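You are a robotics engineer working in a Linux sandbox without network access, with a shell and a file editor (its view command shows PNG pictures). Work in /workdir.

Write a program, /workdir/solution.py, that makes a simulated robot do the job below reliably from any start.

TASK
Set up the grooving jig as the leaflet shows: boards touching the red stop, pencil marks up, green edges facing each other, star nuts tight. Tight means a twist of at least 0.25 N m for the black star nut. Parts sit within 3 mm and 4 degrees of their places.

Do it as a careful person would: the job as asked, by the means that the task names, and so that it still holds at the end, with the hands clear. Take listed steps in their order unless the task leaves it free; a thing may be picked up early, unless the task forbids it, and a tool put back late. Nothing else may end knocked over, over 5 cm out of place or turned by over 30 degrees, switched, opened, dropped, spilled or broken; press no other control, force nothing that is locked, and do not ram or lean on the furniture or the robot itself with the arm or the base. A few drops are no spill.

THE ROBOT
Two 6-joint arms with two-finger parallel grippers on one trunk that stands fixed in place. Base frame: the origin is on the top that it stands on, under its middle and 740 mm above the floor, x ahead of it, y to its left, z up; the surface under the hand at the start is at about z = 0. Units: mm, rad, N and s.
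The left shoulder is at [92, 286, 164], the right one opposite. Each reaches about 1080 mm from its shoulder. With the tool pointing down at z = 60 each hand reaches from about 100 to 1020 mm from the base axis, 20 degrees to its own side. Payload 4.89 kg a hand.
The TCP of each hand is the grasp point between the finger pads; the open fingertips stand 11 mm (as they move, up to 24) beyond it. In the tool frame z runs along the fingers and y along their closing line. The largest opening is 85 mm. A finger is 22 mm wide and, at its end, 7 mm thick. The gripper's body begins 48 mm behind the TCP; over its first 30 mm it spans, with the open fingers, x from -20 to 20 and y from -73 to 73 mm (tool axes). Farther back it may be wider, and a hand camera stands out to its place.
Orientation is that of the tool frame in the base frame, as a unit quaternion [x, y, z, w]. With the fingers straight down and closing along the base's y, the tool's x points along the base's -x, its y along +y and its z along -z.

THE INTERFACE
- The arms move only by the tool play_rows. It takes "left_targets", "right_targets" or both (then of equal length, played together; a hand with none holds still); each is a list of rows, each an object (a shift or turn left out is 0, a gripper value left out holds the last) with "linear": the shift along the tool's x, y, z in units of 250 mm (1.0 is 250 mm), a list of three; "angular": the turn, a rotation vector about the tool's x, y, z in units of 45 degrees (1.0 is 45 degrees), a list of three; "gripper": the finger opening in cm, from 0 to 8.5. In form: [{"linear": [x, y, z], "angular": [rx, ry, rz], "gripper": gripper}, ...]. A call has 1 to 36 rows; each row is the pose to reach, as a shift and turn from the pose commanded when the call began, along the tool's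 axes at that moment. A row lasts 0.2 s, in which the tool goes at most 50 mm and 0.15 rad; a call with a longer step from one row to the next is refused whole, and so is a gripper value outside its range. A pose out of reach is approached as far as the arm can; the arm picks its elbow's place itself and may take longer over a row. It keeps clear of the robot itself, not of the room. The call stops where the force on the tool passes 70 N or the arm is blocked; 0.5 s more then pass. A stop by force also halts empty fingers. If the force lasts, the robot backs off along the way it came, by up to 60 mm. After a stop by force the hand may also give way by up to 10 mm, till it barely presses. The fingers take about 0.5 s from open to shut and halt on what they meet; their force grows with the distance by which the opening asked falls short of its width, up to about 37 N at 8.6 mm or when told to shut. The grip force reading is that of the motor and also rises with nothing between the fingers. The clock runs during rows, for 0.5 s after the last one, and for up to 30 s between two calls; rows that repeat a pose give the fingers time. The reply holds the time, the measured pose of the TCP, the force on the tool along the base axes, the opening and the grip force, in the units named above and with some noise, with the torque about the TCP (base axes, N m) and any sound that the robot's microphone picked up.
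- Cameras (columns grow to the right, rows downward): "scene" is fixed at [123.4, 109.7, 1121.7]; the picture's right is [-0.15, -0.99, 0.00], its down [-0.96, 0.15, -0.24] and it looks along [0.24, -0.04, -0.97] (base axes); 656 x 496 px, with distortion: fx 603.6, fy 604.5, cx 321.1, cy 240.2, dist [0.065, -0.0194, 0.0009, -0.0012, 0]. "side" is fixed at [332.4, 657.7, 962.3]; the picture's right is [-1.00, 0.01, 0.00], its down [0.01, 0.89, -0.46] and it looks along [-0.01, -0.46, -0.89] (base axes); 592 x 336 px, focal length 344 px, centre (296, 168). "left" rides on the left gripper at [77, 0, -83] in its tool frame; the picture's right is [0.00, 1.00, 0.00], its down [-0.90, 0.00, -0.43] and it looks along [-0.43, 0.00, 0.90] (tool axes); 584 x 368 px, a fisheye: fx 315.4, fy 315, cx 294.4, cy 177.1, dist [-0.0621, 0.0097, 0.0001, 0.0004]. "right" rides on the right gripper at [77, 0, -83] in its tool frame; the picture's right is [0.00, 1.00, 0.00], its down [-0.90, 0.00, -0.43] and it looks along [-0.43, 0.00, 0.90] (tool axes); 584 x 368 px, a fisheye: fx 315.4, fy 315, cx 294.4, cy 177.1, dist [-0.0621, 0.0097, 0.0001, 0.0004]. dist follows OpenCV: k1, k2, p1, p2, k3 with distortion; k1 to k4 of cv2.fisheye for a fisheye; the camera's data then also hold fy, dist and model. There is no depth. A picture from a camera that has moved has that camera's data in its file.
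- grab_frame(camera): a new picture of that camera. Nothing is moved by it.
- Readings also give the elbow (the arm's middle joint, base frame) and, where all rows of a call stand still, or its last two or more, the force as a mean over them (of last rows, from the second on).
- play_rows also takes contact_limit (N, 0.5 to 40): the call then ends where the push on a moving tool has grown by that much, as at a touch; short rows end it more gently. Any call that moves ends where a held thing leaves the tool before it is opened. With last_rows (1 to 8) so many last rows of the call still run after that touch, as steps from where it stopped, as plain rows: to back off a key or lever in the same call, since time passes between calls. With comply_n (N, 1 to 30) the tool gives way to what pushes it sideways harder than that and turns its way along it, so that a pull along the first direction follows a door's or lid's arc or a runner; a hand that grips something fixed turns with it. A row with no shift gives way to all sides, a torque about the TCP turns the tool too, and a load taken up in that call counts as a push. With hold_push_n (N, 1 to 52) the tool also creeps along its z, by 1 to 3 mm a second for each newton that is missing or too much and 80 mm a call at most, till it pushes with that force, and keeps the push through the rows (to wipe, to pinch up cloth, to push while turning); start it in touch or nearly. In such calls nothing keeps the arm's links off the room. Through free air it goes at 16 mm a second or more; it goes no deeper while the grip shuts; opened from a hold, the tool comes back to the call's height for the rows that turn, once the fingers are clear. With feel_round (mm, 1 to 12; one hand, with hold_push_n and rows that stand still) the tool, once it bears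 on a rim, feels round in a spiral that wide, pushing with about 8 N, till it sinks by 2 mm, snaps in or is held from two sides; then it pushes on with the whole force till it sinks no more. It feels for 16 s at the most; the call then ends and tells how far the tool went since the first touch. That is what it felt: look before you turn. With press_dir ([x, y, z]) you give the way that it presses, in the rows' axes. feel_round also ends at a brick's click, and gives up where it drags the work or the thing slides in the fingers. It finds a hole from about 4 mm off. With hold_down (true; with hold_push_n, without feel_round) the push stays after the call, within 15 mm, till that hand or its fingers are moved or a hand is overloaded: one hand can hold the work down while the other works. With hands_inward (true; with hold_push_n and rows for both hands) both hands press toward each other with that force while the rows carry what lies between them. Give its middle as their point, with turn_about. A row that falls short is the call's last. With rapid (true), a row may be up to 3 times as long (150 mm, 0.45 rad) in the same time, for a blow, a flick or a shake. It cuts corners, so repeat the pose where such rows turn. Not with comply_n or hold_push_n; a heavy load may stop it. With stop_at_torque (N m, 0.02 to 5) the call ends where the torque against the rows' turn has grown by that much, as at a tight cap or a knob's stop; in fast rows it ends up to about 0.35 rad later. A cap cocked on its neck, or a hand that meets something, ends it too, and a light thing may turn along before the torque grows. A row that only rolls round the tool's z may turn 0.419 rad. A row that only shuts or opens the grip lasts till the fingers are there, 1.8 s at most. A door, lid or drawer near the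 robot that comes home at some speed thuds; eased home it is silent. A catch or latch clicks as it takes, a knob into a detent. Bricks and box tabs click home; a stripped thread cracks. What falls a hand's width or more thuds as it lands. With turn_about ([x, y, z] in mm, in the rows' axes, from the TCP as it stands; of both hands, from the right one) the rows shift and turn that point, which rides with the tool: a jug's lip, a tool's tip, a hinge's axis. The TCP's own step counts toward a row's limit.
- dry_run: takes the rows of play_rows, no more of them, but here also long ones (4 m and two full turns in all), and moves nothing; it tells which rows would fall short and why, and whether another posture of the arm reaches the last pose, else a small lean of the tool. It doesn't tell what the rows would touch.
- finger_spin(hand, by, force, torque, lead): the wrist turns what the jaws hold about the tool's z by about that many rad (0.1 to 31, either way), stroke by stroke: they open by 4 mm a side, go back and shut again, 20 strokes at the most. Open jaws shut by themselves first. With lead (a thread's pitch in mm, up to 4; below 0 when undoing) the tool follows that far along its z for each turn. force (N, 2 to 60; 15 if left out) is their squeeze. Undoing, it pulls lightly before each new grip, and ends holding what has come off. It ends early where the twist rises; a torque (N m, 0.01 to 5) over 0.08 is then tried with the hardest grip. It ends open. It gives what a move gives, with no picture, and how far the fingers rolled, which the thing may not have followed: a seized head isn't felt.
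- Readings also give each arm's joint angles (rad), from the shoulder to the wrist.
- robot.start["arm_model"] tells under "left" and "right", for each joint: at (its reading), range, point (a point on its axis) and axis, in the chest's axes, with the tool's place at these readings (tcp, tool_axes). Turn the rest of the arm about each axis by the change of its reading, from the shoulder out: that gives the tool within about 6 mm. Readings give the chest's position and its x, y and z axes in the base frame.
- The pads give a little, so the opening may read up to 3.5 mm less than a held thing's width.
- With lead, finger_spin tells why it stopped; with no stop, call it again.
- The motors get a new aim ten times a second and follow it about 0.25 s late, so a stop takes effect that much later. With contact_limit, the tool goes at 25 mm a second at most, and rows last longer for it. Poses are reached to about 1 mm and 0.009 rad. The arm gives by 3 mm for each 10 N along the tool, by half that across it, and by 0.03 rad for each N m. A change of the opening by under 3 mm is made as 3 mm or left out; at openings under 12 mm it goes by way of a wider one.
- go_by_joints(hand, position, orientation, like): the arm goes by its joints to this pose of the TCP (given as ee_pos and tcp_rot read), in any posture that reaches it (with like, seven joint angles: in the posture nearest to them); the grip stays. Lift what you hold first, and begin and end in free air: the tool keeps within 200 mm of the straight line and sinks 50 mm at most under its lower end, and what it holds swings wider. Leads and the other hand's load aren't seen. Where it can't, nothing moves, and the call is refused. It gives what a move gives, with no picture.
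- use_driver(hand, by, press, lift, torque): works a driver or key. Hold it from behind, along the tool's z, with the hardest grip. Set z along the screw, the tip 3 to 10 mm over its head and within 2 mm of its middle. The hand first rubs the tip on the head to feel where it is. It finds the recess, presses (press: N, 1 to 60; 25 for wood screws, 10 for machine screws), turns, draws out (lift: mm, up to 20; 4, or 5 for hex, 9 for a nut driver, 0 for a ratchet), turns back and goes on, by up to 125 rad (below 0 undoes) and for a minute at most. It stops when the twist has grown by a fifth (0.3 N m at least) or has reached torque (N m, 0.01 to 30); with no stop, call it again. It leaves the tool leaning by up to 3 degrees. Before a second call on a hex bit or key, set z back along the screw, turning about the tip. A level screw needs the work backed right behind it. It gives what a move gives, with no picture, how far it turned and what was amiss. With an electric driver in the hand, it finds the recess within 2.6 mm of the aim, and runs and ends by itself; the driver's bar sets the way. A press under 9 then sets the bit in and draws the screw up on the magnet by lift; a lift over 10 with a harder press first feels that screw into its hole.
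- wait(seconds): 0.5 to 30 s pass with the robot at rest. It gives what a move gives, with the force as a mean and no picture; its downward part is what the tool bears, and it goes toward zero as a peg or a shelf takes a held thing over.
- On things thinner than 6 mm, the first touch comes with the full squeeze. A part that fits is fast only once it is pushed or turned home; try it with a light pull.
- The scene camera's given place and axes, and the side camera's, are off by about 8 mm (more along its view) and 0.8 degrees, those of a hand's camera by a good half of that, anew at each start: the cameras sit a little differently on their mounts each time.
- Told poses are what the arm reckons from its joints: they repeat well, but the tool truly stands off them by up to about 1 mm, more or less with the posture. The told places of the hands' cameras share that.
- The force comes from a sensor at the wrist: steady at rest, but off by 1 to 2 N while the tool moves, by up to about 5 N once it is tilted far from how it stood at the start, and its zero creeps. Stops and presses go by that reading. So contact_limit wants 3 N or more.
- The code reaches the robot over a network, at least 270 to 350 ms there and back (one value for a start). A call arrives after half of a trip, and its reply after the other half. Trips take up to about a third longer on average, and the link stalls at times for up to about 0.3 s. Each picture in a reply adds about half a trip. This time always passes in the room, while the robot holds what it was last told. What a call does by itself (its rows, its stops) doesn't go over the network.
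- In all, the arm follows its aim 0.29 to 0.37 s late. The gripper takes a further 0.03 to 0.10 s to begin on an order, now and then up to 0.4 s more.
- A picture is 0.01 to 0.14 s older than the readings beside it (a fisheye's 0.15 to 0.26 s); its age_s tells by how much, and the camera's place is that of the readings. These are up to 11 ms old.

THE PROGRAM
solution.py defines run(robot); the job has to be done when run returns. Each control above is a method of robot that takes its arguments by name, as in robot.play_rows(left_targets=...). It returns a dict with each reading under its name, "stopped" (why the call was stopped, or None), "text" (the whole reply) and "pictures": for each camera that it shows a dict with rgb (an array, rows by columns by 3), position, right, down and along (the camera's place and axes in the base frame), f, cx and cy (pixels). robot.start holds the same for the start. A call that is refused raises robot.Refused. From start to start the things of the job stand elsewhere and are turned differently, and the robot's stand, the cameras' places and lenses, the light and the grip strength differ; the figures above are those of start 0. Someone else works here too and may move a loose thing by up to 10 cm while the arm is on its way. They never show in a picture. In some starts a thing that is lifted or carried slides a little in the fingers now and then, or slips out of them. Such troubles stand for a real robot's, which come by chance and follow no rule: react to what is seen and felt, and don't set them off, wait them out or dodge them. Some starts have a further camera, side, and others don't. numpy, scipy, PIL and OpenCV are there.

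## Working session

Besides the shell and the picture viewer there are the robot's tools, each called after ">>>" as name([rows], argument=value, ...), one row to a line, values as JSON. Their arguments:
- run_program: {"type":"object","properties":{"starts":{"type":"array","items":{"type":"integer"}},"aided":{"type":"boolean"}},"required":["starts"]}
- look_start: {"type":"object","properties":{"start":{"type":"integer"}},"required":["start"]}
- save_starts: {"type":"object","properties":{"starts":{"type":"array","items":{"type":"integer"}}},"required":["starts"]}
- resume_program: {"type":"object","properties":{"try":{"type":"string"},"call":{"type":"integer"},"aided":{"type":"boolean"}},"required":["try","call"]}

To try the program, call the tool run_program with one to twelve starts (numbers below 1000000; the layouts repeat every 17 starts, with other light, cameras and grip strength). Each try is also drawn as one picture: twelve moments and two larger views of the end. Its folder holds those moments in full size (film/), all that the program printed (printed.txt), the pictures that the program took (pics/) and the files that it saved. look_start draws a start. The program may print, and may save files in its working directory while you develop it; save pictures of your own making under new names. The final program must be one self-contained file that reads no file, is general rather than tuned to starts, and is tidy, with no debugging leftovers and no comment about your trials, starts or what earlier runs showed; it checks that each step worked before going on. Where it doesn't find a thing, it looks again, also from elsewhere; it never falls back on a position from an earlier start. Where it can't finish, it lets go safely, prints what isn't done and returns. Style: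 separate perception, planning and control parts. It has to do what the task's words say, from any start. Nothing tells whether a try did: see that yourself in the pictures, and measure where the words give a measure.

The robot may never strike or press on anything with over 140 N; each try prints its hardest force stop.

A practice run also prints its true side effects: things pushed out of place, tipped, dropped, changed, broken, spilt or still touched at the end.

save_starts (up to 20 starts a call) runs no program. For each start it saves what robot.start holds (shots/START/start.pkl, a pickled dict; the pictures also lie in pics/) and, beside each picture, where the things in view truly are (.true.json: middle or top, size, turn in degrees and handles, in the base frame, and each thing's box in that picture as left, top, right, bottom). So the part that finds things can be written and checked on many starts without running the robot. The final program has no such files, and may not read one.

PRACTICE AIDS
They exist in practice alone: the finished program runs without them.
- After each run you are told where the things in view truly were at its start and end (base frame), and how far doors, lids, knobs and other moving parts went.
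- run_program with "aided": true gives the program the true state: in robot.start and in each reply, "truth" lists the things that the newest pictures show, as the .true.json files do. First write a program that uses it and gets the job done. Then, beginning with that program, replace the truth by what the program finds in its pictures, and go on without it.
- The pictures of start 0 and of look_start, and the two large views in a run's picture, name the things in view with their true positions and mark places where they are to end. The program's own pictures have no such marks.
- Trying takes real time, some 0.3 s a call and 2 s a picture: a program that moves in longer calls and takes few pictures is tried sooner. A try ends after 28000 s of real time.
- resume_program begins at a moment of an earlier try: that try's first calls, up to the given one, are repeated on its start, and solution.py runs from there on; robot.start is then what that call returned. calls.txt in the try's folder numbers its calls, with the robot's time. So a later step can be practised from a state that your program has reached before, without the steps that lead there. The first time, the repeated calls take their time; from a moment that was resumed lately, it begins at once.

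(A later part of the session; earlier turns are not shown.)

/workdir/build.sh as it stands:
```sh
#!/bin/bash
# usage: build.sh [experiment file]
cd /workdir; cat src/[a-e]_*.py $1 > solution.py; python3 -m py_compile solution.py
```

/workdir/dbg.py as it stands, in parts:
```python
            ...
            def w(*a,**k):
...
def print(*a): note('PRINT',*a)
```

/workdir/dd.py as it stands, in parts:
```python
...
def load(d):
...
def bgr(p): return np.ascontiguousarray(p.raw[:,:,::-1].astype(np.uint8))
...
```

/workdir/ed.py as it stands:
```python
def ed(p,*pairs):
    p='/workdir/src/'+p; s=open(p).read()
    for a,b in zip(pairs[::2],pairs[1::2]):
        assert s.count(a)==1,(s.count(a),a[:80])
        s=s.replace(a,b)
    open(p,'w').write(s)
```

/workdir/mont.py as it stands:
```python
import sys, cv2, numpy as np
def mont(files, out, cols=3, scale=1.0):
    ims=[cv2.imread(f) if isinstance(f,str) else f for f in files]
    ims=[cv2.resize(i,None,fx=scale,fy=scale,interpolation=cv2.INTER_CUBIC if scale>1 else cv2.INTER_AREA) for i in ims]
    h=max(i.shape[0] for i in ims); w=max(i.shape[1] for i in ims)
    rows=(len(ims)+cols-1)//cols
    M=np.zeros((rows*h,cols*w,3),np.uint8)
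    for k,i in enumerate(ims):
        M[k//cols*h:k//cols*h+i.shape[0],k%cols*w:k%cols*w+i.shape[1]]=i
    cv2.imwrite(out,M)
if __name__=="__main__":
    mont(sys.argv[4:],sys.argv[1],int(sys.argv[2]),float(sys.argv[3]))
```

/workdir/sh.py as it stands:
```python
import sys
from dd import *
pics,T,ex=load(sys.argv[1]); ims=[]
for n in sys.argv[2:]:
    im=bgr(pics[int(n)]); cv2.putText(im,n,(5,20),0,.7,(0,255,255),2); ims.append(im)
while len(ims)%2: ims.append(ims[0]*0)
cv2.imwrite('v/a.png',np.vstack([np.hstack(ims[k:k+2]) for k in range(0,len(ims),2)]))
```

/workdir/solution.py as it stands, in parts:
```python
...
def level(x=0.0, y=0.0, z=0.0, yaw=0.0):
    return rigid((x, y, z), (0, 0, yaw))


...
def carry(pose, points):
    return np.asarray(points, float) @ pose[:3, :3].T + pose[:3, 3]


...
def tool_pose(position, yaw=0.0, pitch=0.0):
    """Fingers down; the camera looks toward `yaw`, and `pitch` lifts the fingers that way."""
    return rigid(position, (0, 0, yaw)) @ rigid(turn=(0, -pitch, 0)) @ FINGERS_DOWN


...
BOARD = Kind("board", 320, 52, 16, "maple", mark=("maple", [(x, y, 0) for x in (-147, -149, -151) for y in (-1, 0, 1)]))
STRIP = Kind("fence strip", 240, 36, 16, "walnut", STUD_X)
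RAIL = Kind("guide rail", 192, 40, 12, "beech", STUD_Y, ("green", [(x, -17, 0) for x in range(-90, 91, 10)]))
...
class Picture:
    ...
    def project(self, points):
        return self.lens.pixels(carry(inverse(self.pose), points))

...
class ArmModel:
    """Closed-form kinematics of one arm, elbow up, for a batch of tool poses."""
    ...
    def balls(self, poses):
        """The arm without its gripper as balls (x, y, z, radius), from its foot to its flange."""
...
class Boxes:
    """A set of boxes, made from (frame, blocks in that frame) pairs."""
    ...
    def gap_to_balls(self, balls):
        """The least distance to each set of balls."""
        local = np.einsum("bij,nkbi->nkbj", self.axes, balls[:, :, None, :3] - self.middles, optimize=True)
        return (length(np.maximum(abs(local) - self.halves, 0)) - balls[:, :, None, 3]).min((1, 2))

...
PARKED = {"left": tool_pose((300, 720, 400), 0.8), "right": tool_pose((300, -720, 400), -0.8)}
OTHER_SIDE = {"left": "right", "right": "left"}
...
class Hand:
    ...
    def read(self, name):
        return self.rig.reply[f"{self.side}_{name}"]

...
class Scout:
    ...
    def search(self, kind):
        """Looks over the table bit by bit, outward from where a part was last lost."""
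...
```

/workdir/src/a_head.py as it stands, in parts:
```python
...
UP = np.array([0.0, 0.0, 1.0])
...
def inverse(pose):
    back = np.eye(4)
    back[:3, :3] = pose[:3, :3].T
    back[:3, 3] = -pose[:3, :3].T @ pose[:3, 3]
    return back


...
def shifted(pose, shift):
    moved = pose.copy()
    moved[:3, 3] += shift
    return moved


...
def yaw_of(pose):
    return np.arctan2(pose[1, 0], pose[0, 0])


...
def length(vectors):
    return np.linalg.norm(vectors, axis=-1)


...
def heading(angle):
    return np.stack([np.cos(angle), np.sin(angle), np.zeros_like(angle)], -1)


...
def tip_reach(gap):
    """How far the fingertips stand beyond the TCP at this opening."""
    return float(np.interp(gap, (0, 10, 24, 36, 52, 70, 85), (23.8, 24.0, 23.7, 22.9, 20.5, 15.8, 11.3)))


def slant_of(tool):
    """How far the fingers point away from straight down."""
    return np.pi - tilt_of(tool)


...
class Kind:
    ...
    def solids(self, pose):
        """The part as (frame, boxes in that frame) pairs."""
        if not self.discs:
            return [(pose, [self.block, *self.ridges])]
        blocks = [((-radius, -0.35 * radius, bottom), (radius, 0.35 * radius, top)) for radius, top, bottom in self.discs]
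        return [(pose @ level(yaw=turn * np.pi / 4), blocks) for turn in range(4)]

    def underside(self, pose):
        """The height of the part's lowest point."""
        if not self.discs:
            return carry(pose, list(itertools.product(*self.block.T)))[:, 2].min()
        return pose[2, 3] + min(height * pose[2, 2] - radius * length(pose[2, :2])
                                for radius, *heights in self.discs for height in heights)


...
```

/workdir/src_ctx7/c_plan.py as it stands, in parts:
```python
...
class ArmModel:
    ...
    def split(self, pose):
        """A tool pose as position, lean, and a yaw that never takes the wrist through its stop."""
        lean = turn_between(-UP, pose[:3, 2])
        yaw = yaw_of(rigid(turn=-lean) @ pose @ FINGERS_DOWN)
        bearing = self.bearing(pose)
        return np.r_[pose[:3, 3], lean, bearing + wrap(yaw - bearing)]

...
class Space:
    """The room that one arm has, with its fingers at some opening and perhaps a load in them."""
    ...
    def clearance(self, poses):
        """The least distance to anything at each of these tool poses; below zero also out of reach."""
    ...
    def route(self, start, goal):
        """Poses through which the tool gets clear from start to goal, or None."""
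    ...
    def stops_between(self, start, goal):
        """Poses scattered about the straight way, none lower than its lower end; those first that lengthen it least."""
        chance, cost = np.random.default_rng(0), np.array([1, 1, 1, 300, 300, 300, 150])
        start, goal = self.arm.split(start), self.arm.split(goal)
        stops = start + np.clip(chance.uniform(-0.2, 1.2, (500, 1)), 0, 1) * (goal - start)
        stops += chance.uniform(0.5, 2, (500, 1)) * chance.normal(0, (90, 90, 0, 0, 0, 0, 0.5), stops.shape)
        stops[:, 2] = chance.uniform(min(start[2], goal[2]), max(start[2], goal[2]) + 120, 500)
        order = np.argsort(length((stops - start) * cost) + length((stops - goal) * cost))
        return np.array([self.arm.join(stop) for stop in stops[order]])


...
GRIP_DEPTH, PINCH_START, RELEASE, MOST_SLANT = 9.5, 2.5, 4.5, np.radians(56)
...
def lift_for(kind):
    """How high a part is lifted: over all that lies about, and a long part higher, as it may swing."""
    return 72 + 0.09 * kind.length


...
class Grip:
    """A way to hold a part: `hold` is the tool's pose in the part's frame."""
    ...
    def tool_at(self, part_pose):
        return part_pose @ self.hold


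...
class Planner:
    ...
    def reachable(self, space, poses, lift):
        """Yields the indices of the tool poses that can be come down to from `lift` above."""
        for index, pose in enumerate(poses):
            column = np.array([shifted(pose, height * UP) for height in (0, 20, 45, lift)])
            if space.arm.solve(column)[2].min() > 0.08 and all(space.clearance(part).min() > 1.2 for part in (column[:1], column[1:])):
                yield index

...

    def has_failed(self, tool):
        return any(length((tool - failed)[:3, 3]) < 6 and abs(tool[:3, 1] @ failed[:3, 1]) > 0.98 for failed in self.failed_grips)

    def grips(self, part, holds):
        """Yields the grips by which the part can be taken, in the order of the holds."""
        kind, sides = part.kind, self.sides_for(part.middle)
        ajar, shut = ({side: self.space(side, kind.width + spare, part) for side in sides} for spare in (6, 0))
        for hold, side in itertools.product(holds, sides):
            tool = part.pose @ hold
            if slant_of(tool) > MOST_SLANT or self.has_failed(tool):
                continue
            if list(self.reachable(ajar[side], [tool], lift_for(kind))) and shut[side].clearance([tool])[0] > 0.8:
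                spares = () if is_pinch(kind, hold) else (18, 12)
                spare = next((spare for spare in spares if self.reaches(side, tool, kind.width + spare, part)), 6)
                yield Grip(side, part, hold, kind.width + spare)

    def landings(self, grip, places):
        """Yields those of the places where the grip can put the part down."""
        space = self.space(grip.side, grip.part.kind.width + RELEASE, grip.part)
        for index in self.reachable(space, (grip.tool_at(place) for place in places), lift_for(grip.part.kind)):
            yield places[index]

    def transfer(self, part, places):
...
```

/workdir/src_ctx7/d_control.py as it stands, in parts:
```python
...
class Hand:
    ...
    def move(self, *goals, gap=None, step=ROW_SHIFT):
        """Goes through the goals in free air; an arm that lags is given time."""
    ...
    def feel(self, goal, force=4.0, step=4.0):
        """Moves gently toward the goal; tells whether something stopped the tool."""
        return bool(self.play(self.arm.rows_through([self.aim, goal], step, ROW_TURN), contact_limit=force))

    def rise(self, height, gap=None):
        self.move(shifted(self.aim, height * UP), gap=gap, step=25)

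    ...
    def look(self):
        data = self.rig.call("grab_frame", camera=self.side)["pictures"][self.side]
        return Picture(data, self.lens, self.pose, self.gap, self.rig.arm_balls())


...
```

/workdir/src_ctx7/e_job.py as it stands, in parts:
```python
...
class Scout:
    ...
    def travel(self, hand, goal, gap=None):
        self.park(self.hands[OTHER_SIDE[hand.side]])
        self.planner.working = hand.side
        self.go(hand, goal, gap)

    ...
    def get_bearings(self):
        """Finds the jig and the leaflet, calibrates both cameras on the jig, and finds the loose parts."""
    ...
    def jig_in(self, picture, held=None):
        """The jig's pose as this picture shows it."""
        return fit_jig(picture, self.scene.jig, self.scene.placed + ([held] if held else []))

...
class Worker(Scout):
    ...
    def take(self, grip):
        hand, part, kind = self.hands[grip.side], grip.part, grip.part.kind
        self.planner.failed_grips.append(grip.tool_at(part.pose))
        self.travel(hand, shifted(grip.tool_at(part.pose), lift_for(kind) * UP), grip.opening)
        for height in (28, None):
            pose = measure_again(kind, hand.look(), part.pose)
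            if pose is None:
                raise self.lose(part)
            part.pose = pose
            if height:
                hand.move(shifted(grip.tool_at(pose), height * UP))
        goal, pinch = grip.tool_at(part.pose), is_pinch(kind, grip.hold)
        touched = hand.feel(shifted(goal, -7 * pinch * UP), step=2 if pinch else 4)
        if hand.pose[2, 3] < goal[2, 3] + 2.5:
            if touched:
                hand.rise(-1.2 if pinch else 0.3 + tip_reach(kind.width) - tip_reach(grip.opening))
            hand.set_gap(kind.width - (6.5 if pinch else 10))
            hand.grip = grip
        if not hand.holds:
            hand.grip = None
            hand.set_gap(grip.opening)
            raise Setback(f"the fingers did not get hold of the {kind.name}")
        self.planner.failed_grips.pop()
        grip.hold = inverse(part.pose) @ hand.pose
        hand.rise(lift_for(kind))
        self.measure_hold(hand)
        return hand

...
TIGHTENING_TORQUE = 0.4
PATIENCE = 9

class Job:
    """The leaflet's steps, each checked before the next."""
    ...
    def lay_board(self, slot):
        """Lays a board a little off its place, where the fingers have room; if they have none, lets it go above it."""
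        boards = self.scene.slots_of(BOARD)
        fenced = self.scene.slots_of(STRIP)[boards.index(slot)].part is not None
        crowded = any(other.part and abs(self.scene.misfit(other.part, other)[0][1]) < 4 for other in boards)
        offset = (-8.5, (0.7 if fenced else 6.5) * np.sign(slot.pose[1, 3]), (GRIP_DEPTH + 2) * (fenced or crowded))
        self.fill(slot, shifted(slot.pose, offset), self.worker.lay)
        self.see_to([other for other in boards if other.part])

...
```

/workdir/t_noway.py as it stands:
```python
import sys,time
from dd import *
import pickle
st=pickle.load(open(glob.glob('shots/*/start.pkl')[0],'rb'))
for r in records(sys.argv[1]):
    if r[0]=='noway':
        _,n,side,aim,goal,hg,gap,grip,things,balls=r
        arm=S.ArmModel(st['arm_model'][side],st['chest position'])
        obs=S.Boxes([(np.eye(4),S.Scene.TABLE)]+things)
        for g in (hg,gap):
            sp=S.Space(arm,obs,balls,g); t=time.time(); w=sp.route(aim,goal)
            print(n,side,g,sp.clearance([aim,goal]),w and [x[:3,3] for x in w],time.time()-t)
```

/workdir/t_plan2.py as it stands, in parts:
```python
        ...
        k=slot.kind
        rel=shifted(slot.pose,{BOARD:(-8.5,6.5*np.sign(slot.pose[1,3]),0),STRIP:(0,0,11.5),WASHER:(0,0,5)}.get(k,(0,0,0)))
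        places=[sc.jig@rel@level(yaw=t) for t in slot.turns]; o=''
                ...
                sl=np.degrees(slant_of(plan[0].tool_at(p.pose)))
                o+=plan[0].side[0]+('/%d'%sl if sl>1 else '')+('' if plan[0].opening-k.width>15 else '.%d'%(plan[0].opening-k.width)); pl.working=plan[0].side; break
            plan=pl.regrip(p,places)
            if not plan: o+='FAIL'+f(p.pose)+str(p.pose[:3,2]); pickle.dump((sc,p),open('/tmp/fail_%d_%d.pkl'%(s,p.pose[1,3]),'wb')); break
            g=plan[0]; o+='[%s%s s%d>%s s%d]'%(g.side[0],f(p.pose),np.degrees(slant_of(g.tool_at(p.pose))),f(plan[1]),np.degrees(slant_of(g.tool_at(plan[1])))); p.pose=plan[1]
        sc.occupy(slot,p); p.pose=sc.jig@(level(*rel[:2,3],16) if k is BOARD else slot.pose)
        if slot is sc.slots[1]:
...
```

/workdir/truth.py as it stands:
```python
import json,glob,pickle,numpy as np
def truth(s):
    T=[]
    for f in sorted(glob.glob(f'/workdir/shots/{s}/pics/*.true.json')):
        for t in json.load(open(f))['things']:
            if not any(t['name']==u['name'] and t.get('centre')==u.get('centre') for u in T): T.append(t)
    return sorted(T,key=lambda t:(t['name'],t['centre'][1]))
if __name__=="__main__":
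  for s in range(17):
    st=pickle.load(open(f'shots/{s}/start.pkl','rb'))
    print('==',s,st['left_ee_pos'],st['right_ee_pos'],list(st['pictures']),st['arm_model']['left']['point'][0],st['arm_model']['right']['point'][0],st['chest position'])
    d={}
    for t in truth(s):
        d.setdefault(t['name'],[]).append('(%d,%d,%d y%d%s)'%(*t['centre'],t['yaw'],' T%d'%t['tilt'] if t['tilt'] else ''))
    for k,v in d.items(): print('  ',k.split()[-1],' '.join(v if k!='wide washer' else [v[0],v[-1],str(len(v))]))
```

```bash
cd /workdir && kill -- -$(cat /tmp/bash_jobs.1000/c25aa58903c3/pid); python3 - <<'E'
from ed import ed
ed('e_job.py','''[0][1]) < 4 for other in boards)
        offset = (-8.5, (0.7 if fenced else 6.5) * np.sign''','''[0][1]) < 7.5 for other in boards)
        offset = (-8.5, (0.7 if fenced else 9.5) * np.sign''',
'PATIENCE = 9','PATIENCE = 18')
ed('c_plan.py','''        ajar, shut = ({side: self.space(side, kind.width + spare, part) for side in sides} for spare in (6, 0))
        for hold, side in itertools.product(holds, sides):
            tool = part.pose @ hold
            if slant_of(tool) > MOST_SLANT or self.has_failed(tool):
                continue
            if list(self.reachable(ajar[side], [tool], lift_for(kind))) and shut[side].clearance([tool])[0] > 0.8:
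''','''        ajar, shut = ({side: self.space(side, kind.width + spare, part) for side in sides} for spare in (6, 0))
        for hold, side in itertools.product(holds, sides):
            tool = part.pose @ hold
            if slant_of(tool) > MOST_SLANT or self.has_failed(tool) or not list(self.reachable(ajar[side], [tool], lift_for(kind))):
                continue
            if shut[side].clearance([tool])[0] > 0.8 and self.can_lift(Grip(side, part, hold, kind.width), part.pose):
''','''    def has_failed(self, tool):''','''    def can_lift(self, grip, pose):
        """Whether the part, lifted from this pose, stays clear of the robot's shoulders."""
        kind = grip.part.kind
        space = self.space(grip.side, kind.width, grip.part, kind.solids(inverse(grip.hold)))
        return space.clearance([shifted(grip.tool_at(pose), lift_for(kind) * UP)])[0] > 0

    def has_failed(self, tool):''',
'''lift_for(grip.part.kind)):
            yield places[index]''','''lift_for(grip.part.kind)):
            if self.can_lift(grip, places[index]):
                yield places[index]''',
'''        """Poses scattered about the straight way, none lower than its lower end; those first that lengthen it least."""
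        chance, cost = np.random.default_rng(0), np.array([1, 1, 1, 300, 300, 300, 150])
        start, goal = self.arm.split(start), self.arm.split(goal)
        stops = start + np.clip(chance.uniform(-0.2, 1.2, (500, 1)), 0, 1) * (goal - start)
        stops += chance.uniform(0.5, 2, (500, 1)) * chance.normal(0, (90, 90, 0, 0, 0, 0, 0.5), stops.shape)
        stops[:, 2] = chance.uniform(min(start[2], goal[2]), max(start[2], goal[2]) + 120, 500)
        order = np.argsort(length((stops - start) * cost) + length((stops - goal) * cost))
''','''        """Poses scattered about the arc round the arm's foot, none lower than its lower end; the nearest to it first."""
        chance, cost = np.random.default_rng(0), np.array([1, 1, 1, 300, 300, 300, 150])
        start, goal = self.arm.split(start), self.arm.split(goal)
        shares = np.clip(chance.uniform(-0.2, 1.2, 500), 0, 1)
        ends = np.array([start, goal])[:, :2] - self.arm.base[:2]
        radii, angles = (np.interp(shares, (0, 1), both) for both in (length(ends), np.arctan2(ends[:, 1], ends[:, 0])))
        stops = start + shares[:, None] * (goal - start)
        stops[:, :3] = self.arm.base + radii[:, None] * heading(angles)
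        stops[:, 2] = chance.uniform(min(start[2], goal[2]), max(start[2], goal[2]) + 120, 500)
        scatter = chance.uniform(0.5, 2, (500, 1)) * chance.normal(0, (90, 90, 0, 0, 0, 0, 0.5), stops.shape)
        stops += scatter
        order = np.argsort(length((stops - start) * cost) + length((stops - goal) * cost) + length(scatter * cost))
''')
E
sed -i 's/(-8.5,6.5\*np/(-8.5,9.5*np/' t_plan2.py; sed -i "s/S.Boxes(\[(np.eye(4),S.Scene.TABLE)\]+things)/S.Boxes([(np.eye(4),[S.Scene.TABLE,S.Scene.OFF_LIMITS[side]])]+things)/" t_noway.py
./build.sh; (timeout 900 python3 t_plan2.py "list(range(17))" > /tmp/plan.txt 2>&1 &) ; for r in 021_start89 $(grep -l NOWAY runs/0[12]*/log.txt | cut -d/ -f2 | grep -v 021_start89); do echo $r; timeout 100 python3 t_noway.py $r 2>&1 | cut -c1-200 | tail -6; done; cat /tmp/plan.txt
```

```text
021_start89
576 right 85.1 [88.7  28.85] [array([ 332.83, -608.9 ,  294.84]), array([ 313.98, -225.43,  165.68]), array([ -27.58, -148.32,  118.59])] 9.746389150619507
576 right 85.0 [88.7  28.88] [array([ 332.83, -608.9 ,  294.84]), array([ 313.98, -225.43,  165.68]), array([ -27.58, -148.32,  118.59])] 9.860660076141357
596 right 85.1 [89.08 26.23] [array([ 343.26, -366.72,  406.1 ]), array([  79.67, -156.26,  177.31]), array([  -1.24, -169.18,  119.86])] 11.282380819320679
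596 right 85.0 [89.08 26.23] [array([ 343.26, -366.72,  406.1 ]), array([  79.67, -156.26,  177.31]), array([  -1.24, -169.18,  119.86])] 11.100703716278076
646 right 85.1 [88.7  25.96] [array([ 333.21, -609.29,  308.18]), array([ 318.93, -227.48,  185.74]), array([ -21.55, -142.11,  141.1 ])] 9.454914808273315
646 right 85.0 [88.7  25.99] [array([ 333.21, -609.29,  308.18]), array([ 318.93, -227.48,  185.74]), array([ -21.55, -142.11,  141.1 ])] 9.590961694717407
013_start84
142 right 85.1 [64.06 -3.97] None 0.008972883224487305
142 right 64 [64.06  2.56] [array([ 343.12, -639.56,  299.22]), array([287.95, 234.32, 127.8 ])] 0.623314619064331
160 right 85.1 [71.13 -3.48] None 0.004726409912109375
160 right 64 [71.13  3.15] [array([ 342.35, -639.44,  299.7 ]), array([287.91, 234.24, 127.8 ])] 0.6867501735687256
178 right 85.1 [69.9 -3.6] None 0.006938457489013672
178 right 64 [69.9   2.98] [array([ 342.48, -639.67,  299.68]), array([288.06, 234.3 , 127.8 ])] 0.6878354549407959
019_start93
174 left 85.2 [  93.   -147.61] None 0.00524449348449707
174 left 42 [  93.   -147.61] None 0.006563663482666016
195 left 85.2 [  93.   -162.57] None 0.0043125152587890625
195 left 54 [  93.   -162.57] None 0.0048100948333740234
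019_start94
169 left 85.1 [  93.   -124.15] None 0.0046844482421875
169 left 54 [  93.   -124.15] None 0.0037546157836914062
0 12s l l l.6 l l r l l l l l l.6 [r(462,-240 y-34 t179) s55>(476,-256 y179 t86) s38][r(476,-256 y179 t86) s54>(476,-256 y180 t0) s31]l [r(226,-359 y172 t0) s24>(316,-288 y135 t0) s24]r
1 20s l l [r(284,-341 y0 t0) s29>(476,-544 y-180 t0) s29]r [l(269,339 y-3 t0) s29>(316,288 y45 t0) s29]l r [r(186,-538 y-169 t0) s30>(284,-608 y180 t0) s29]r r r r r r [r(462,-102 y-146 t48) s12>(412,160 y0 t0) s36]r [r(239,-408 y90 t0) s24>(348,-416 y-29 t0) s24]r [r(565,43 y-94 t88) s11>(476,160 y168 t49) s27]l/49
2 2s l l r l r r r/40.6 r r r l l r/15 r
3 10s l FAIL(300,336 y-2 t0)[0. 0. 1.] l l r [r(113,-235 y124 t0) s29>(220,-192 y0 t0) s29]r l l l l l l l l
4 2s r.6 l r l r r r r r r l r r r
5 6s r l r l r r r r r r l r.12 r [r(202,-440 y89 t0) s24>(348,-448 y0 t0) s24]r
6 4s l l r.12 l r [r(243,-557 y-65 t0) s15>(284,-608 y0 t0) s14]r r r r r l l/19 r r
7 7s l l r.12 l r r r r r r l l/24 [r(463,-273 y-64 t49) s34>(444,-416 y-46 t0) s14]r [r(465,66 y173 t46) s35>(476,160 y167 t0) s11]r
```

```bash
cd /workdir && cat > t_lift.py <<'E'
import glob,re,pickle
from solution import *
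num=r'(-?\d+\.\d+)'
P=re.compile('<%s %s %s y%s t%s>'%((num,)*5))
st=pickle.load(open('shots/0/start.pkl','rb'))
arms={k:ArmModel(st['arm_model'][k],st['chest position']) for k in('left','right')}
parked={k:a.balls(PARKED[k][None])[0] for k,a in arms.items()}
out=[]
for f in sorted(glob.glob('runs/01[2-9]*/log.txt')+glob.glob('runs/02*/log.txt')):
    L=open(f).read().split('\n')
    for k,l in enumerate(L):
        if l.startswith('< take') and 'fit_held_flat' in L[k-1]:
            side=l.split()[-1]; kind={'board':BOARD,'fence':STRIP,'guide':RAIL}[L[k-1].split()[2].strip(',')]
            t=list(map(float,P.findall(L[k-2])[0])); p=list(map(float,P.findall(L[k-1])[-1]))
            if t[4]<175: continue
            T=tool_pose(t[:3],np.radians(t[3])+np.pi); body=Boxes(kind.solids(level(*p[:3],np.radians(p[3]))))
            own=arms[side].balls(T[None]); F=re.search(r'F \[(.*?)\]',L[k-3])
            out.append((round(body.gap_to_balls(own[:,:22])[0],1),round(body.gap_to_balls(parked[OTHER_SIDE[side]][None])[0],1),f[5:17],kind.name,side,p[:4],F and F.group(1)))
for o in sorted(out,key=lambda o:min(o[:2]))[:25]: print(o)
E
python3 t_lift.py; cat /tmp/plan.txt | tail -9
```

```text
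(np.float64(14.5), np.float64(616.7), '020_start88/', 'board', 'left', [300.25, 336.14, 115.94, 177.93], ' 4.2  1.1 -3.3')
(np.float64(15.2), np.float64(635.8), '019_start94/', 'board', 'left', [307.94, 358.4, 116.54, 179.14], ' 0.4 -0.4 -1.3')
(np.float64(16.4), np.float64(636.5), '021_start111', 'board', 'left', [309.93, 358.43, 117.45, 178.7], '-0.4  0.9 -2.4')
(np.float64(18.2), np.float64(522.8), '019_start94/', 'board', 'left', [259.47, 241.38, 116.68, 179.23], ' 0.8 -0.4 -3.3')
(np.float64(19.3), np.float64(523.0), '021_start111', 'board', 'left', [261.22, 241.45, 117.01, 179.05], ' 3.7 -1.5 -3.9')
(np.float64(20.6), np.float64(692.6), '021_start96/', 'board', 'left', [317.87, 433.57, 109.66, -174.11], ' 1.5  0.6 -1.7')
(np.float64(29.2), np.float64(740.6), '021_start99/', 'board', 'left', [323.05, 468.4, 117.12, 179.7], ' 0.1  0.1 -2.5')
(np.float64(32.0), np.float64(687.0), '020_start87/', 'fence strip', 'left', [291.79, 477.73, 109.2, 41.68], ' 0.   0.4 -0.9')
(np.float64(35.6), np.float64(626.9), '019_start86/', 'fence strip', 'right', [284.05, -341.42, 109.68, -0.29], '-0.3 -0.9 -1.2')
(np.float64(35.9), np.float64(538.6), '019_start86/', 'board', 'left', [295.86, 262.77, 116.94, -178.14], '-0.2  0.  -2.5')
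(np.float64(38.8), np.float64(761.4), '019_start94/', 'fence strip', 'left', [286.11, 491.44, 109.0, 5.24], ' 0.1 -0.5 -0.9')
(np.float64(39.2), np.float64(758.1), '021_start111', 'fence strip', 'left', [286.86, 491.24, 109.39, 6.73], '-1.1  0.8 -1.5')
(np.float64(41.0), np.float64(641.1), '020_start98/', 'board', 'left', [341.67, 365.96, 117.17, 180.0], ' 0.5  1.1 -2.2')
(np.float64(42.2), np.float64(642.0), '013_start81/', 'board', 'left', [342.99, 366.21, 116.93, 179.78], ' 0.3  0.3 -2.1')
(np.float64(356.7), np.float64(43.1), '021_start96/', 'board', 'right', [315.47, 128.85, 143.26, 113.96], '-0.5 -0.5 -1.8')
(np.float64(47.2), np.float64(690.0), '021_start99/', 'board', 'left', [346.24, 416.23, 117.3, 179.77], ' 0.3  0.3 -2.9')
(np.float64(409.6), np.float64(48.3), '019_start84/', 'board', 'right', [287.7, 235.63, 117.81, 176.05], ' 0.5 -0.3 -1.7')
(np.float64(49.8), np.float64(538.6), '019_start93/', 'board', 'left', [311.34, 261.16, 117.4, -179.03], ' 0.3  0.1 -2.6')
(np.float64(49.9), np.float64(540.5), '021_start110', 'board', 'left', [311.27, 261.67, 117.04, -179.59], '-0.7  0.  -2.2')
(np.float64(362.2), np.float64(52.5), '012_start78/', 'board', 'right', [408.15, 247.28, 116.29, -179.72], ' 0.   0.  -1.9')
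(np.float64(399.1), np.float64(54.8), '020_start87/', 'board', 'right', [374.02, 235.11, 116.61, 179.91], ' 0.9  0.4 -1.7')
(np.float64(56.5), np.float64(598.8), '021_start102', 'board', 'left', [349.6, 323.38, 117.32, -179.38], ' 0.6 -0.4 -2.2')
(np.float64(56.7), np.float64(597.8), '019_start85/', 'board', 'left', [349.67, 322.39, 117.02, -179.32], '-0.2  0.3 -1.9')
(np.float64(57.2), np.float64(550.0), '019_start100', 'board', 'left', [324.44, 269.75, 116.83, 179.7], ' 0.1  0.6 -2.7')
(np.float64(57.5), np.float64(593.5), '021_start102', 'guide rail', 'right', [267.94, -301.46, 100.87, -174.55], '-0.6 -0.6 -0.9')
2 2s l l r l r r r/40.6 r r r l l r/15 r
3 10s l FAIL(300,336 y-2 t0)[0. 0. 1.] l l r [r(113,-235 y124 t0) s29>(220,-192 y0 t0) s29]r l l l l l l l l
4 2s r.6 l r l r r r r r r l r r r
5 6s r l r l r r r r r r l r.12 r [r(202,-440 y89 t0) s24>(348,-448 y0 t0) s24]r
6 4s l l r.12 l r [r(243,-557 y-65 t0) s15>(284,-608 y0 t0) s14]r r r r r l l/19 r r
7 7s l l r.12 l r r r r r r l l/24 [r(463,-273 y-64 t49) s34>(444,-416 y-46 t0) s14]r [r(465,66 y173 t46) s35>(476,160 y167 t0) s11]r
8 9s r lpush11 l FAIL(134,-286 y170 t0)[0. 0. 1.] [r(266,-370 y178 t0) s15>(316,-576 y180 t0) s14]r [r(281,-439 y175 t0) s15>(348,-480 y180 t0) s14]r r r r r l/3 r/47 r [r(482,-222 y-53 t48) s24>(412,-384 y43 t0) s24]r
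9 15s [r(260,242 y-1 t0) s14>(284,256 y0 t0) s14]l FAIL(309,358 y-1 t0)[0. 0. 1.]push11 l FAIL(158,-237 y-10 t0)[0. 0. 1.] r [r(250,-351 y-175 t0) s14>(348,-416 y135 t0) s14]r r/40.6 r r r l l r [r(440,-140 y-79 t48) s12>(380,-320 y14 t0) s36]r
10 6s l l r l r [r(278,-447 y1 t0) s14>(348,-448 y-90 t0) s14]r r/40.6 r r r r l l [r(191,-370 y-153 t0) s34>(348,-384 y90 t0) s34]r
```

```bash
cd /workdir && pkill -f t_plan2; python3 - <<'E'
from ed import ed
ed('c_plan.py','''            if slant_of(tool) > MOST_SLANT or self.has_failed(tool) or not list(self.reachable(ajar[side], [tool], lift_for(kind))):
                continue
            if shut[side].clearance([tool])[0] > 0.8 and self.can_lift(Grip(side, part, hold, kind.width), part.pose):
''','''            if slant_of(tool) > MOST_SLANT or self.has_failed(tool):
                continue
            if list(self.reachable(ajar[side], [tool], lift_for(kind))) and shut[side].clearance([tool])[0] > 0.8:
''','''    def can_lift(self, grip, pose):
        """Whether the part, lifted from this pose, stays clear of the robot's shoulders."""
        kind = grip.part.kind
        space = self.space(grip.side, kind.width, grip.part, kind.solids(inverse(grip.hold)))
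        return space.clearance([shifted(grip.tool_at(pose), lift_for(kind) * UP)])[0] > 0
''','''    def headroom(self, grip, pose):
        """How high the part is to be lifted from this pose: less than usual where its end would meet the robot's shoulder."""
        kind = grip.part.kind
        heights = np.linspace(lift_for(kind), 30, 8)
        space = self.space(grip.side, kind.width, grip.part, kind.solids(inverse(grip.hold)))
        room = space.clearance([shifted(grip.tool_at(pose), height * UP) for height in heights])
        return heights[0 if room[0] > 0 else np.argmax(np.minimum(room, Space.MARGIN))]
''','''            if self.can_lift(grip, places[index]):''','''            if self.headroom(grip, places[index]) == lift_for(grip.part.kind):''')
ed('e_job.py','''        hand.rise(lift_for(kind))
        self.measure_hold''','''        hand.rise(self.planner.headroom(grip, part.pose))
        self.measure_hold''')
E
python3 - <<'E'
s=open('/workdir/t_plan2.py').read()
s=s.replace("pl.working=plan[0].side; break","""pl.working=plan[0].side
                g=plan[0]; hr=pl.headroom(g,p.pose)
                sp=pl.space(g.side,k.width,p,k.solids(inverse(g.hold))); a=shifted(g.tool_at(p.pose),hr*UP); b=shifted(g.tool_at(plan[1]),max(58,lift_for(k)-k.underside(rel))*UP); t1=time.time(); w=sp.route(a,b)
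                if hr<lift_for(k)-1 or not w or len(w)>1: o+='{h%d c%d %s %.0fs}'%(hr,sp.clearance([a])[0],w and len(w),time.time()-t1)
                break""")
open('/workdir/t_plan2.py','w').write(s)
E
./build.sh; (timeout 550 python3 t_plan2.py "list(range(0,17,2))" > /tmp/plan.txt 2>&1 &) ; timeout 550 python3 t_plan2.py "list(range(1,17,2))"; sleep 5; cat /tmp/plan.txt
```

```text
1 13s l l [r(284,-341 y0 t0) s29>(476,-544 y-180 t0) s29]r [l(269,339 y-3 t0) s14>(316,288 y-90 t0) s14]l r [r(186,-538 y-169 t0) s30>(284,-608 y180 t0) s29]r{h89 c73 2 1s} r r r r r [r(462,-102 y-146 t48) s12>(412,160 y0 t0) s36]r [r(239,-408 y90 t0) s24>(348,-416 y-29 t0) s24]r [r(565,43 y-94 t88) s11>(476,160 y168 t49) s27]l/49
3 3s l{h40 c13 1 0s} l l l r [r(113,-235 y124 t0) s29>(220,-192 y0 t0) s29]r l l l l l l l l
5 4s r l r l r r r r r r l r.12 r [r(202,-440 y89 t0) s24>(348,-448 y0 t0) s24]r
7 5s l l r.12 l r r r r r r l l/24 [r(463,-273 y-64 t49) s34>(444,-416 y-46 t0) s14]r [r(465,66 y173 t46) s35>(476,160 y167 t0) s11]r
9 10s l{h60 c17 2 0s} l{h40 c12 1 0s}push11 l{h93 c31 2 2s} [r(158,-237 y-10 t0) s14>(508,-448 y-90 t0) s14]r{h93 c69 2 0s} r [r(250,-351 y-175 t0) s14>(348,-416 y135 t0) s14]r r/40.6 r r r l l r [r(440,-140 y-79 t48) s12>(380,-320 y14 t0) s36]r
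11 3s l l{h30 c12 1 0s} l.12 [l(198,596 y-4 t0) s14>(284,608 y0 t0) s14]l r r l/40.6 l l/40.6 l l l l l
13 4s l{h100 c12 2 0s} l l.12 l{h93 c79 2 0s} r [r(209,-311 y-177 t0) s29>(316,-256 y-135 t0) s29]r l/40.6 l l l l l r r
15 9s r lpush11 [r(167,-305 y-6 t0) s14>(476,-480 y45 t0) s14]r [l(259,428 y-69 t0) s29>(348,416 y0 t0) s29]l [r(243,-396 y170 t0) s14>(412,-512 y90 t0) s14]r [r(220,-498 y165 t0) s14>(316,-544 y180 t0) s14]r{h89 c59 2 0s} r r r r l/13 l r r
0 8s l l l.6 l l r l l l l l l.6 [r(462,-240 y-34 t179) s55>(476,-256 y179 t86) s38][r(476,-256 y179 t86) s54>(476,-256 y180 t0) s31]l [r(226,-359 y172 t0) s24>(316,-288 y135 t0) s24]r
2 2s l l r l{h93 c2 2 1s} r r r/40.6 r r r l l r/15 r
4 2s r.6 l r l r r r r r r l r r r
6 4s l l r.12 l r [r(243,-557 y-65 t0) s15>(284,-608 y0 t0) s14]r{h89 c85 2 1s} r r r r l l/19 r{h75 c32 2 0s} r
8 8s r lpush11 l [r(134,-286 y170 t0) s29>(348,-576 y-180 t0) s29]r [r(266,-370 y178 t0) s15>(316,-576 y180 t0) s14]r [r(281,-439 y175 t0) s15>(348,-480 y180 t0) s14]r r r r r l/3 r/47 r [r(482,-222 y-53 t48) s24>(412,-384 y43 t0) s24]r
10 7s l l r l r [r(278,-447 y1 t0) s14>(348,-448 y-90 t0) s14]r r/40.6 r r r r l l [r(191,-370 y-153 t0) s34>(348,-384 y90 t0) s34]r
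12 6s l l [l(211,526 y-8 t0) s29>(284,608 y0 t0) s29]l{h93 c93 2 1s} FAIL(324,-141 y1 t0)[0. 0. 1.] r r l l l l l/4 l r l
14 5s l{h30 c0 1 0s} l{h100 c23 3 1s} l l r [r(99,-266 y117 t0) s29>(220,-160 y0 t0) s29]r l/40.6 l l l l l r r
16 7s r.12 l r.6 l r [r(262,-318 y174 t0) s14>(348,-384 y-135 t0) s14]r r r r r l l l [r(178,-352 y32 t0) s35>(348,-352 y-90 t0) s35]r
```

```bash
cd /workdir && mkdir -p /tmp/old && cat src_ctx7/[a-e]_*.py > /tmp/old/solution.py && sed -e 's/(-8.5,9.5\*np/(-8.5,6.5*np/' -e 's/hr=pl.headroom(g,p.pose)/hr=lift_for(k)/' t_plan2.py > /tmp/old/t_plan2.py && cp t_plan.py /tmp/old/ && timeout 500 python3 /tmp/old/t_plan2.py "[12,1,8,15,9,2]"; python3 - <<'E'
from dd import *
from truth import truth
for t in truth(12):
    if t['centre'][1]<680: print(t['name'],t['centre'],t['yaw'],t['tilt'])
E
ls shots/12/pics
```

```text
12 3s l l l.6 [l(211,526 y-8 t0) s29>(284,608 y0 t0) s29]l r r l l l l l/4 l r l
1 9s l l r.6 [l(269,339 y-3 t0) s14>(316,288 y-90 t0) s14]l r [r(186,-538 y-169 t0) s30>(284,-608 y180 t0) s29]r{h89 c73 2 1s} r r r r r [r(462,-102 y-146 t48) s12>(412,160 y0 t0) s36]r [r(239,-408 y90 t0) s24>(348,-416 y-29 t0) s24]r [r(565,43 y-94 t88) s11>(476,160 y168 t49) s27]l/49
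8 6s r lpush11 l [r(134,-286 y170 t0) s29>(348,-576 y-180 t0) s29]r [r(266,-370 y178 t0) s15>(316,-576 y180 t0) s14]r [r(281,-439 y175 t0) s15>(348,-480 y180 t0) s14]r r r r r l/3 r/47 r [r(482,-222 y-53 t48) s24>(412,-384 y43 t0) s24]r
15 7s r lpush11 [r(167,-305 y-6 t0) s14>(476,-480 y45 t0) s14]r [l(259,428 y-69 t0) s29>(348,416 y0 t0) s29]l [r(243,-396 y170 t0) s14>(412,-512 y90 t0) s14]r [r(220,-498 y165 t0) s14>(316,-544 y180 t0) s14]r{h89 c59 2 0s} r r r r l/13 l r r
9 8s l l{h100 c-13 2 0s}push11 l{h93 c31 3 1s} [r(158,-237 y-10 t0) s14>(508,-448 y-90 t0) s14]r{h93 c69 2 0s} r [r(250,-351 y-175 t0) s14>(348,-416 y135 t0) s14]r r/40.6 r r r l l r [r(440,-140 y-79 t48) s12>(380,-320 y14 t0) s36]r
2 2s l l r l{h93 c2 2 1s} r r r/40.6 r r r l l r/15 r
black star nut [458.0, -276.0, 13.0] 13.0 0
black star nut [520.0, -206.0, 13.0] -65.0 0
black star nut [526.0, 259.0, 13.0] -82.0 0
black star nut [454.0, 269.0, 21.0] -124.0 4
green-edged guide rail [315.0, -347.0, 6.0] -94.0 0
green-edged guide rail [300.0, -236.0, 6.0] 87.0 0
grooving jig leaflet [679.0, 80.0, 133.0] -90.0 0
hardware board [492.0, 92.0, 9.0] -88.0 0
penciled maple board [425.0, 342.0, 8.0] 1.0 0
penciled maple board [388.0, 421.0, 8.0] -2.0 0
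walnut fence strip [324.0, -141.0, 8.0] 1.0 0
walnut fence strip [211.0, 526.0, 8.0] -8.0 0
wide washer [494.0, 26.0, 18.0] -88.0 0
wide washer [492.0, 70.0, 18.0] -88.0 0
wide washer [491.0, 114.0, 18.0] -88.0 0
wide washer [490.0, 158.0, 18.0] -88.0 0
000_left.json
000_left.png
000_left.true.json
000_right.json
000_right.png
000_right.true.json
000_scene.json
000_scene.png
000_scene.true.json
000_side.json
000_side.png
000_side.true.json
```

```bash
cd /workdir && for r in 020_start97 $(ls -d runs/*_start80 | cut -d/ -f2); do echo $r; grep -A9 "take Grip(.* fence strip<32" runs/$r/log.txt | grep -v "look\|measure" | sed -E 's/ T \[[^]]*\]//' | cut -c1-200; done; python3 - <<'E'
from dd import *
pics,T,ex=load('020_start97'); print(ex['jig'][:3,3], np.degrees(S.yaw_of(ex['jig'])))
E
```

```text
020_start97
> take Grip(right fence strip<324.75 -141.06 16.00 y0.96 t0.00> hold<0.00 0.00 13.40 y180.00 t180.00> o42)
  #130 t288.7  r 14r  <324.50 -141.10 123.10 y-179.08 t179.77> F [-0.5 -0.2  0.4] gap 42.1 0.0 
  #132 t291.0  r 4r  <324.00 -141.50 57.60 y-178.97 t179.74> F [0.  0.2 0.3] gap 42.1 0.0 
  #134 t294.2  r 9r {'contact_limit': 4.0} <325.50 -141.30 29.50 y-178.97 t179.74> F [-0.2  0.2  0.7] gap 42.1 0.1 
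  #135 t295.8  r 2r  <325.50 -141.40 29.60 y-178.97 t179.74> F [-0.3  0.   0.7] gap 36.0 39.1 
  #136 t298.1  r 6r  <324.70 -140.80 123.20 y-178.97 t179.74> F [-0.2 -0.2 -1.1] gap 36.0 38.8 
012_start80
[330.38  79.75  18.14] 89.96095964803459grep: runs/012_start80/log.txt: No such file or directory
```

```bash
cd /workdir && cat > exp_f.py <<'E'
def run(robot):
    job=Job(robot); w=job.worker; w.get_bearings(); jig=w.scene.jig
    import builtins
    h=w.hands['right']
    for yaw in (0,np.pi):
      for gap in (30,42,56,70):
        def at(c,depth): return jig@tool_pose((-20,105+c+gap/2,tip_reach(gap)-depth),yaw)
        w.travel(h,at(20,-60),gap)
        fix=w.jig_in(h.look())@inverse(jig); o=''
        for depth in (6,8,11,15):
            h.move(fix@at(17,depth))
            t=h.feel(fix@at(4,depth),3,1)
            loc=inverse(fix@jig)@h.pose
            o+=' | %.1f at %.1f F%.1f'%(loc[1,3]-105-h.gap/2,tip_reach(gap)-loc[2,3],h.read('force')[0])
            h.move(fix@at(17,depth))
        builtins.print(round(yaw),gap,h.gap,o)
        h.rise(70)
E
./build.sh "dbg.py exp_f.py"
```

```text
(no output)
```

>>> run_program(starts=[89], aided=true)

```text
start 89: the program ran to its end; ended at 318 s after 158 calls; force stops 0; side effects: none; picture: runs/023_start89/film.png
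truly, at the start (base frame, mm): penciled maple board middle [262.0, 113.0, 8.0], turned 9.0 degrees; walnut fence strip middle [379.0, 354.0, 8.0], turned 1.0 degrees; green-edged guide rail middle [309.0, -453.0, 6.0], turned -74.0 degrees; penciled maple board middle [329.0, 218.0, 8.0], turned -4.0 degrees; walnut fence strip middle [352.0, -359.0, 8.0], turned -8.0 degrees; green-edged guide rail middle [308.0, -576.0, 6.0], turned 109.0 degrees; wide washer middle [524.0, -84.0, 18.0], turned -90.0 degrees; wide washer middle [524.0, -128.0, 18.0], turned -90.0 degrees; wide washer middle [525.0, -172.0, 18.0], turned -90.0 degrees; wide washer middle [525.0, -216.0, 18.0], turned -90.0 degrees; black star nut middle [542.0, 90.0, 13.0], turned -6.0 degrees; black star nut middle [527.0, -276.0, 22.0], turned -8.0 degrees; black star nut middle [468.0, 95.0, 13.0], turned -108.0 degrees; black star nut middle [526.0, -411.0, 13.0], turned -15.0 degrees; grooving jig leaflet middle [681.0, -100.0, 133.0], turned -90.0 degrees; hardware board middle [525.0, -150.0, 9.0], turned -90.0 degrees
truly, at the end (base frame, mm): penciled maple board middle [262.0, 113.0, 8.0], turned 9.0 degrees; walnut fence strip middle [379.0, 354.0, 8.0], turned 1.0 degrees; green-edged guide rail middle [309.0, -453.0, 6.0], turned -74.0 degrees; penciled maple board middle [329.0, 218.0, 8.0], turned -4.0 degrees; walnut fence strip middle [352.0, -359.0, 8.0], turned -8.0 degrees; green-edged guide rail middle [308.0, -576.0, 6.0], turned 109.0 degrees; wide washer middle [524.0, -84.0, 18.0], turned -90.0 degrees; wide washer middle [524.0, -128.0, 18.0], turned -90.0 degrees; wide washer middle [525.0, -172.0, 18.0], turned -90.0 degrees; wide washer middle [525.0, -216.0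, 18.0], turned -90.0 degrees; black star nut middle [542.0, 90.0, 13.0], turned -6.0 degrees; black star nut middle [527.0, -276.0, 22.0], turned -8.0 degrees; black star nut middle [468.0, 95.0, 13.0], turned -108.0 degrees; black star nut middle [526.0, -411.0, 13.0], turned -15.0 degrees; hardware board middle [525.0, -150.0, 9.0], turned -90.0 degrees; pointed walnut brace middle [387.0, 727.0, 15.0], turned 0.0 degrees
0 30 30.1  | 7.0 at 5.6 F-0.1 | 12.1 at 8.3 F-0.9 | 13.2 at 11.6 F-2.4 | 13.0 at 14.5 F-1.6
0 42 41.9  | 11.8 at 6.2 F-0.8 | 12.4 at 8.4 F-1.5 | 13.2 at 10.3 F-1.7 | 13.6 at 15.2 F-1.4
0 56 56.0  | 10.6 at 6.0 F0.0 | 12.7 at 8.2 F-1.1 | 13.6 at 10.8 F-1.4 | 13.4 at 14.1 F-1.7
0 70 70.1  | 3.8 at 5.9 F-2.5 | 12.1 at 7.7 F-0.8 | 13.2 at 11.0 F-0.5 | 13.2 at 14.6 F-1.3
3 30 30.1  | 4.2 at 6.0 F-2.3 | 11.7 at 8.0 F-1.0 | 13.5 at 11.5 F-1.1 | 13.4 at 15.3 F-1.9
3 42 41.9  | 9.7 at 6.2 F0.0 | 12.0 at 8.0 F-2.2 | 13.2 at 11.3 F-1.4 | 13.4 at 14.9 F-1.8
3 56 56.0  | 4.2 at 6.1 F-2.1 | 12.0 at 8.3 F-0.6 | 12.8 at 10.5 F-2.2 | 13.4 at 15.1 F-1.1
3 70 70.1  | 3.8 at 6.0 F-2.0 | 11.7 at 7.9 F-0.2 | 13.1 at 11.5 F-1.2 | 12.8 at 14.7 F-0.4
```

```bash
cd /workdir && ./build.sh; grep -A8 "take Grip(.* fence strip<32" runs/020_start97/log.txt | grep look | cut -c1-100; n=$(grep -A8 "take Grip(.* fence strip<32" runs/020_start97/log.txt | grep -o "look right pic[0-9]*" | head -1 | grep -o "[0-9]*$"); python3 sh.py 020_start97 $((n-2)) $((n-1)) $n $((n+1))
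```

```text
  #131 look right pic44 <324.50 -141.10 123.10 y-179.08 t179.77>
  #133 look right pic45 <324.00 -141.50 57.60 y-178.97 t179.74>
```

View /workdir/v/a.png

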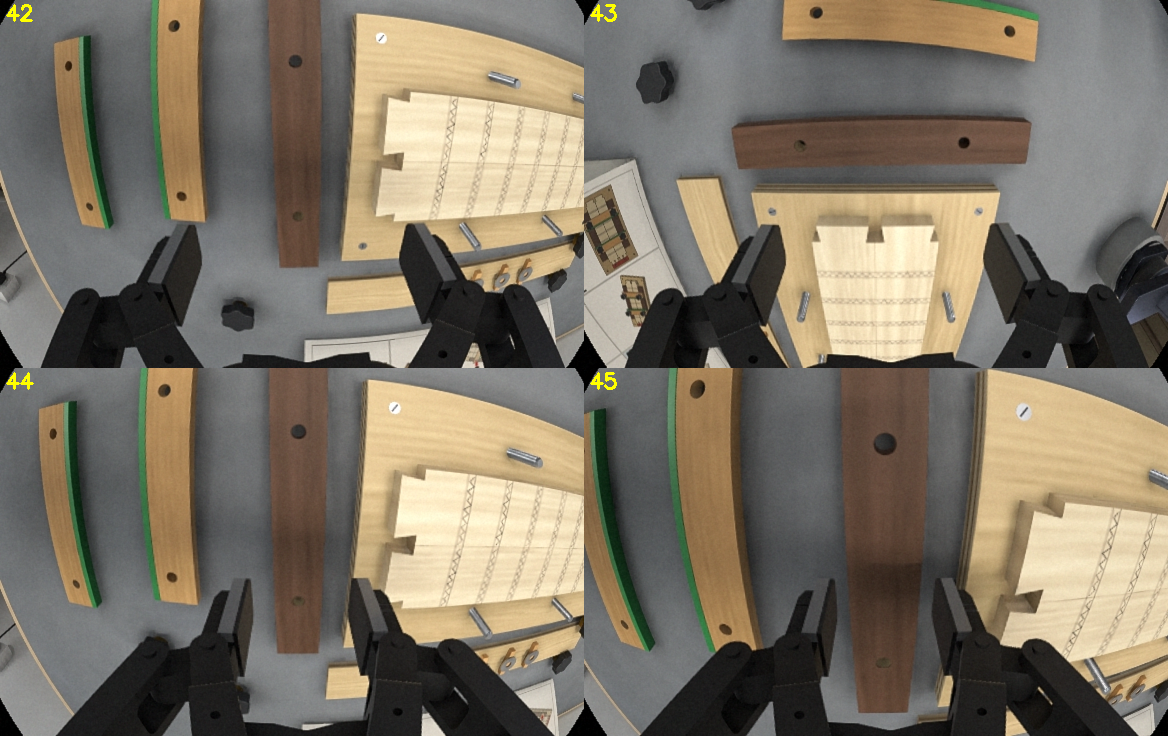

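```bash
cd /workdir && python3 - <<'E'
from dd import *
from solution import *
pics,T,ex=load('020_start97'); jig=ex['jig']; p=pics[45]; im=cv2.resize(bgr(p),None,fx=2,fy=2)
pts=np.r_[carry(jig,[(-190,y,0) for y in range(-105,106,10)]),carry(level(324.75,-141.06,16,np.radians(.96)),[(x,y,0) for x in range(-120,121,10) for y in(-18,18)])]
for u in p.project(pts): cv2.circle(im,(int(2*u[0]),int(2*u[1])),2,(0,0,255),-1)
cv2.imwrite('v/a.png',im); print(jig)
for x in T[-1][1]:
    if 'maple' in x['name']: print(x)
E
grep -m3 "find_jig\|calibrate" runs/020_start97/log.txt | sed 's/(pic.*)//' | cut -c1-200
```

```text
[[  0.    -1.     0.   330.38]
 [  1.     0.     0.    79.75]
 [  0.     0.     1.    18.14]
 [  0.     0.     0.     1.  ]]
{'name': 'penciled maple board', 'centre': [304.0, 80.0, 26.0], 'yaw': -90.0, 'tilt': 0}
{'name': 'penciled maple board', 'centre': [356.0, 80.0, 26.0], 'yaw': -90.0, 'tilt': 0}
  = find_jig  -> <328.00 84.00 18.00 y88.00 t0.00> 1.1s
  = calibrate  0.5s
  = calibrate  0.5s
```

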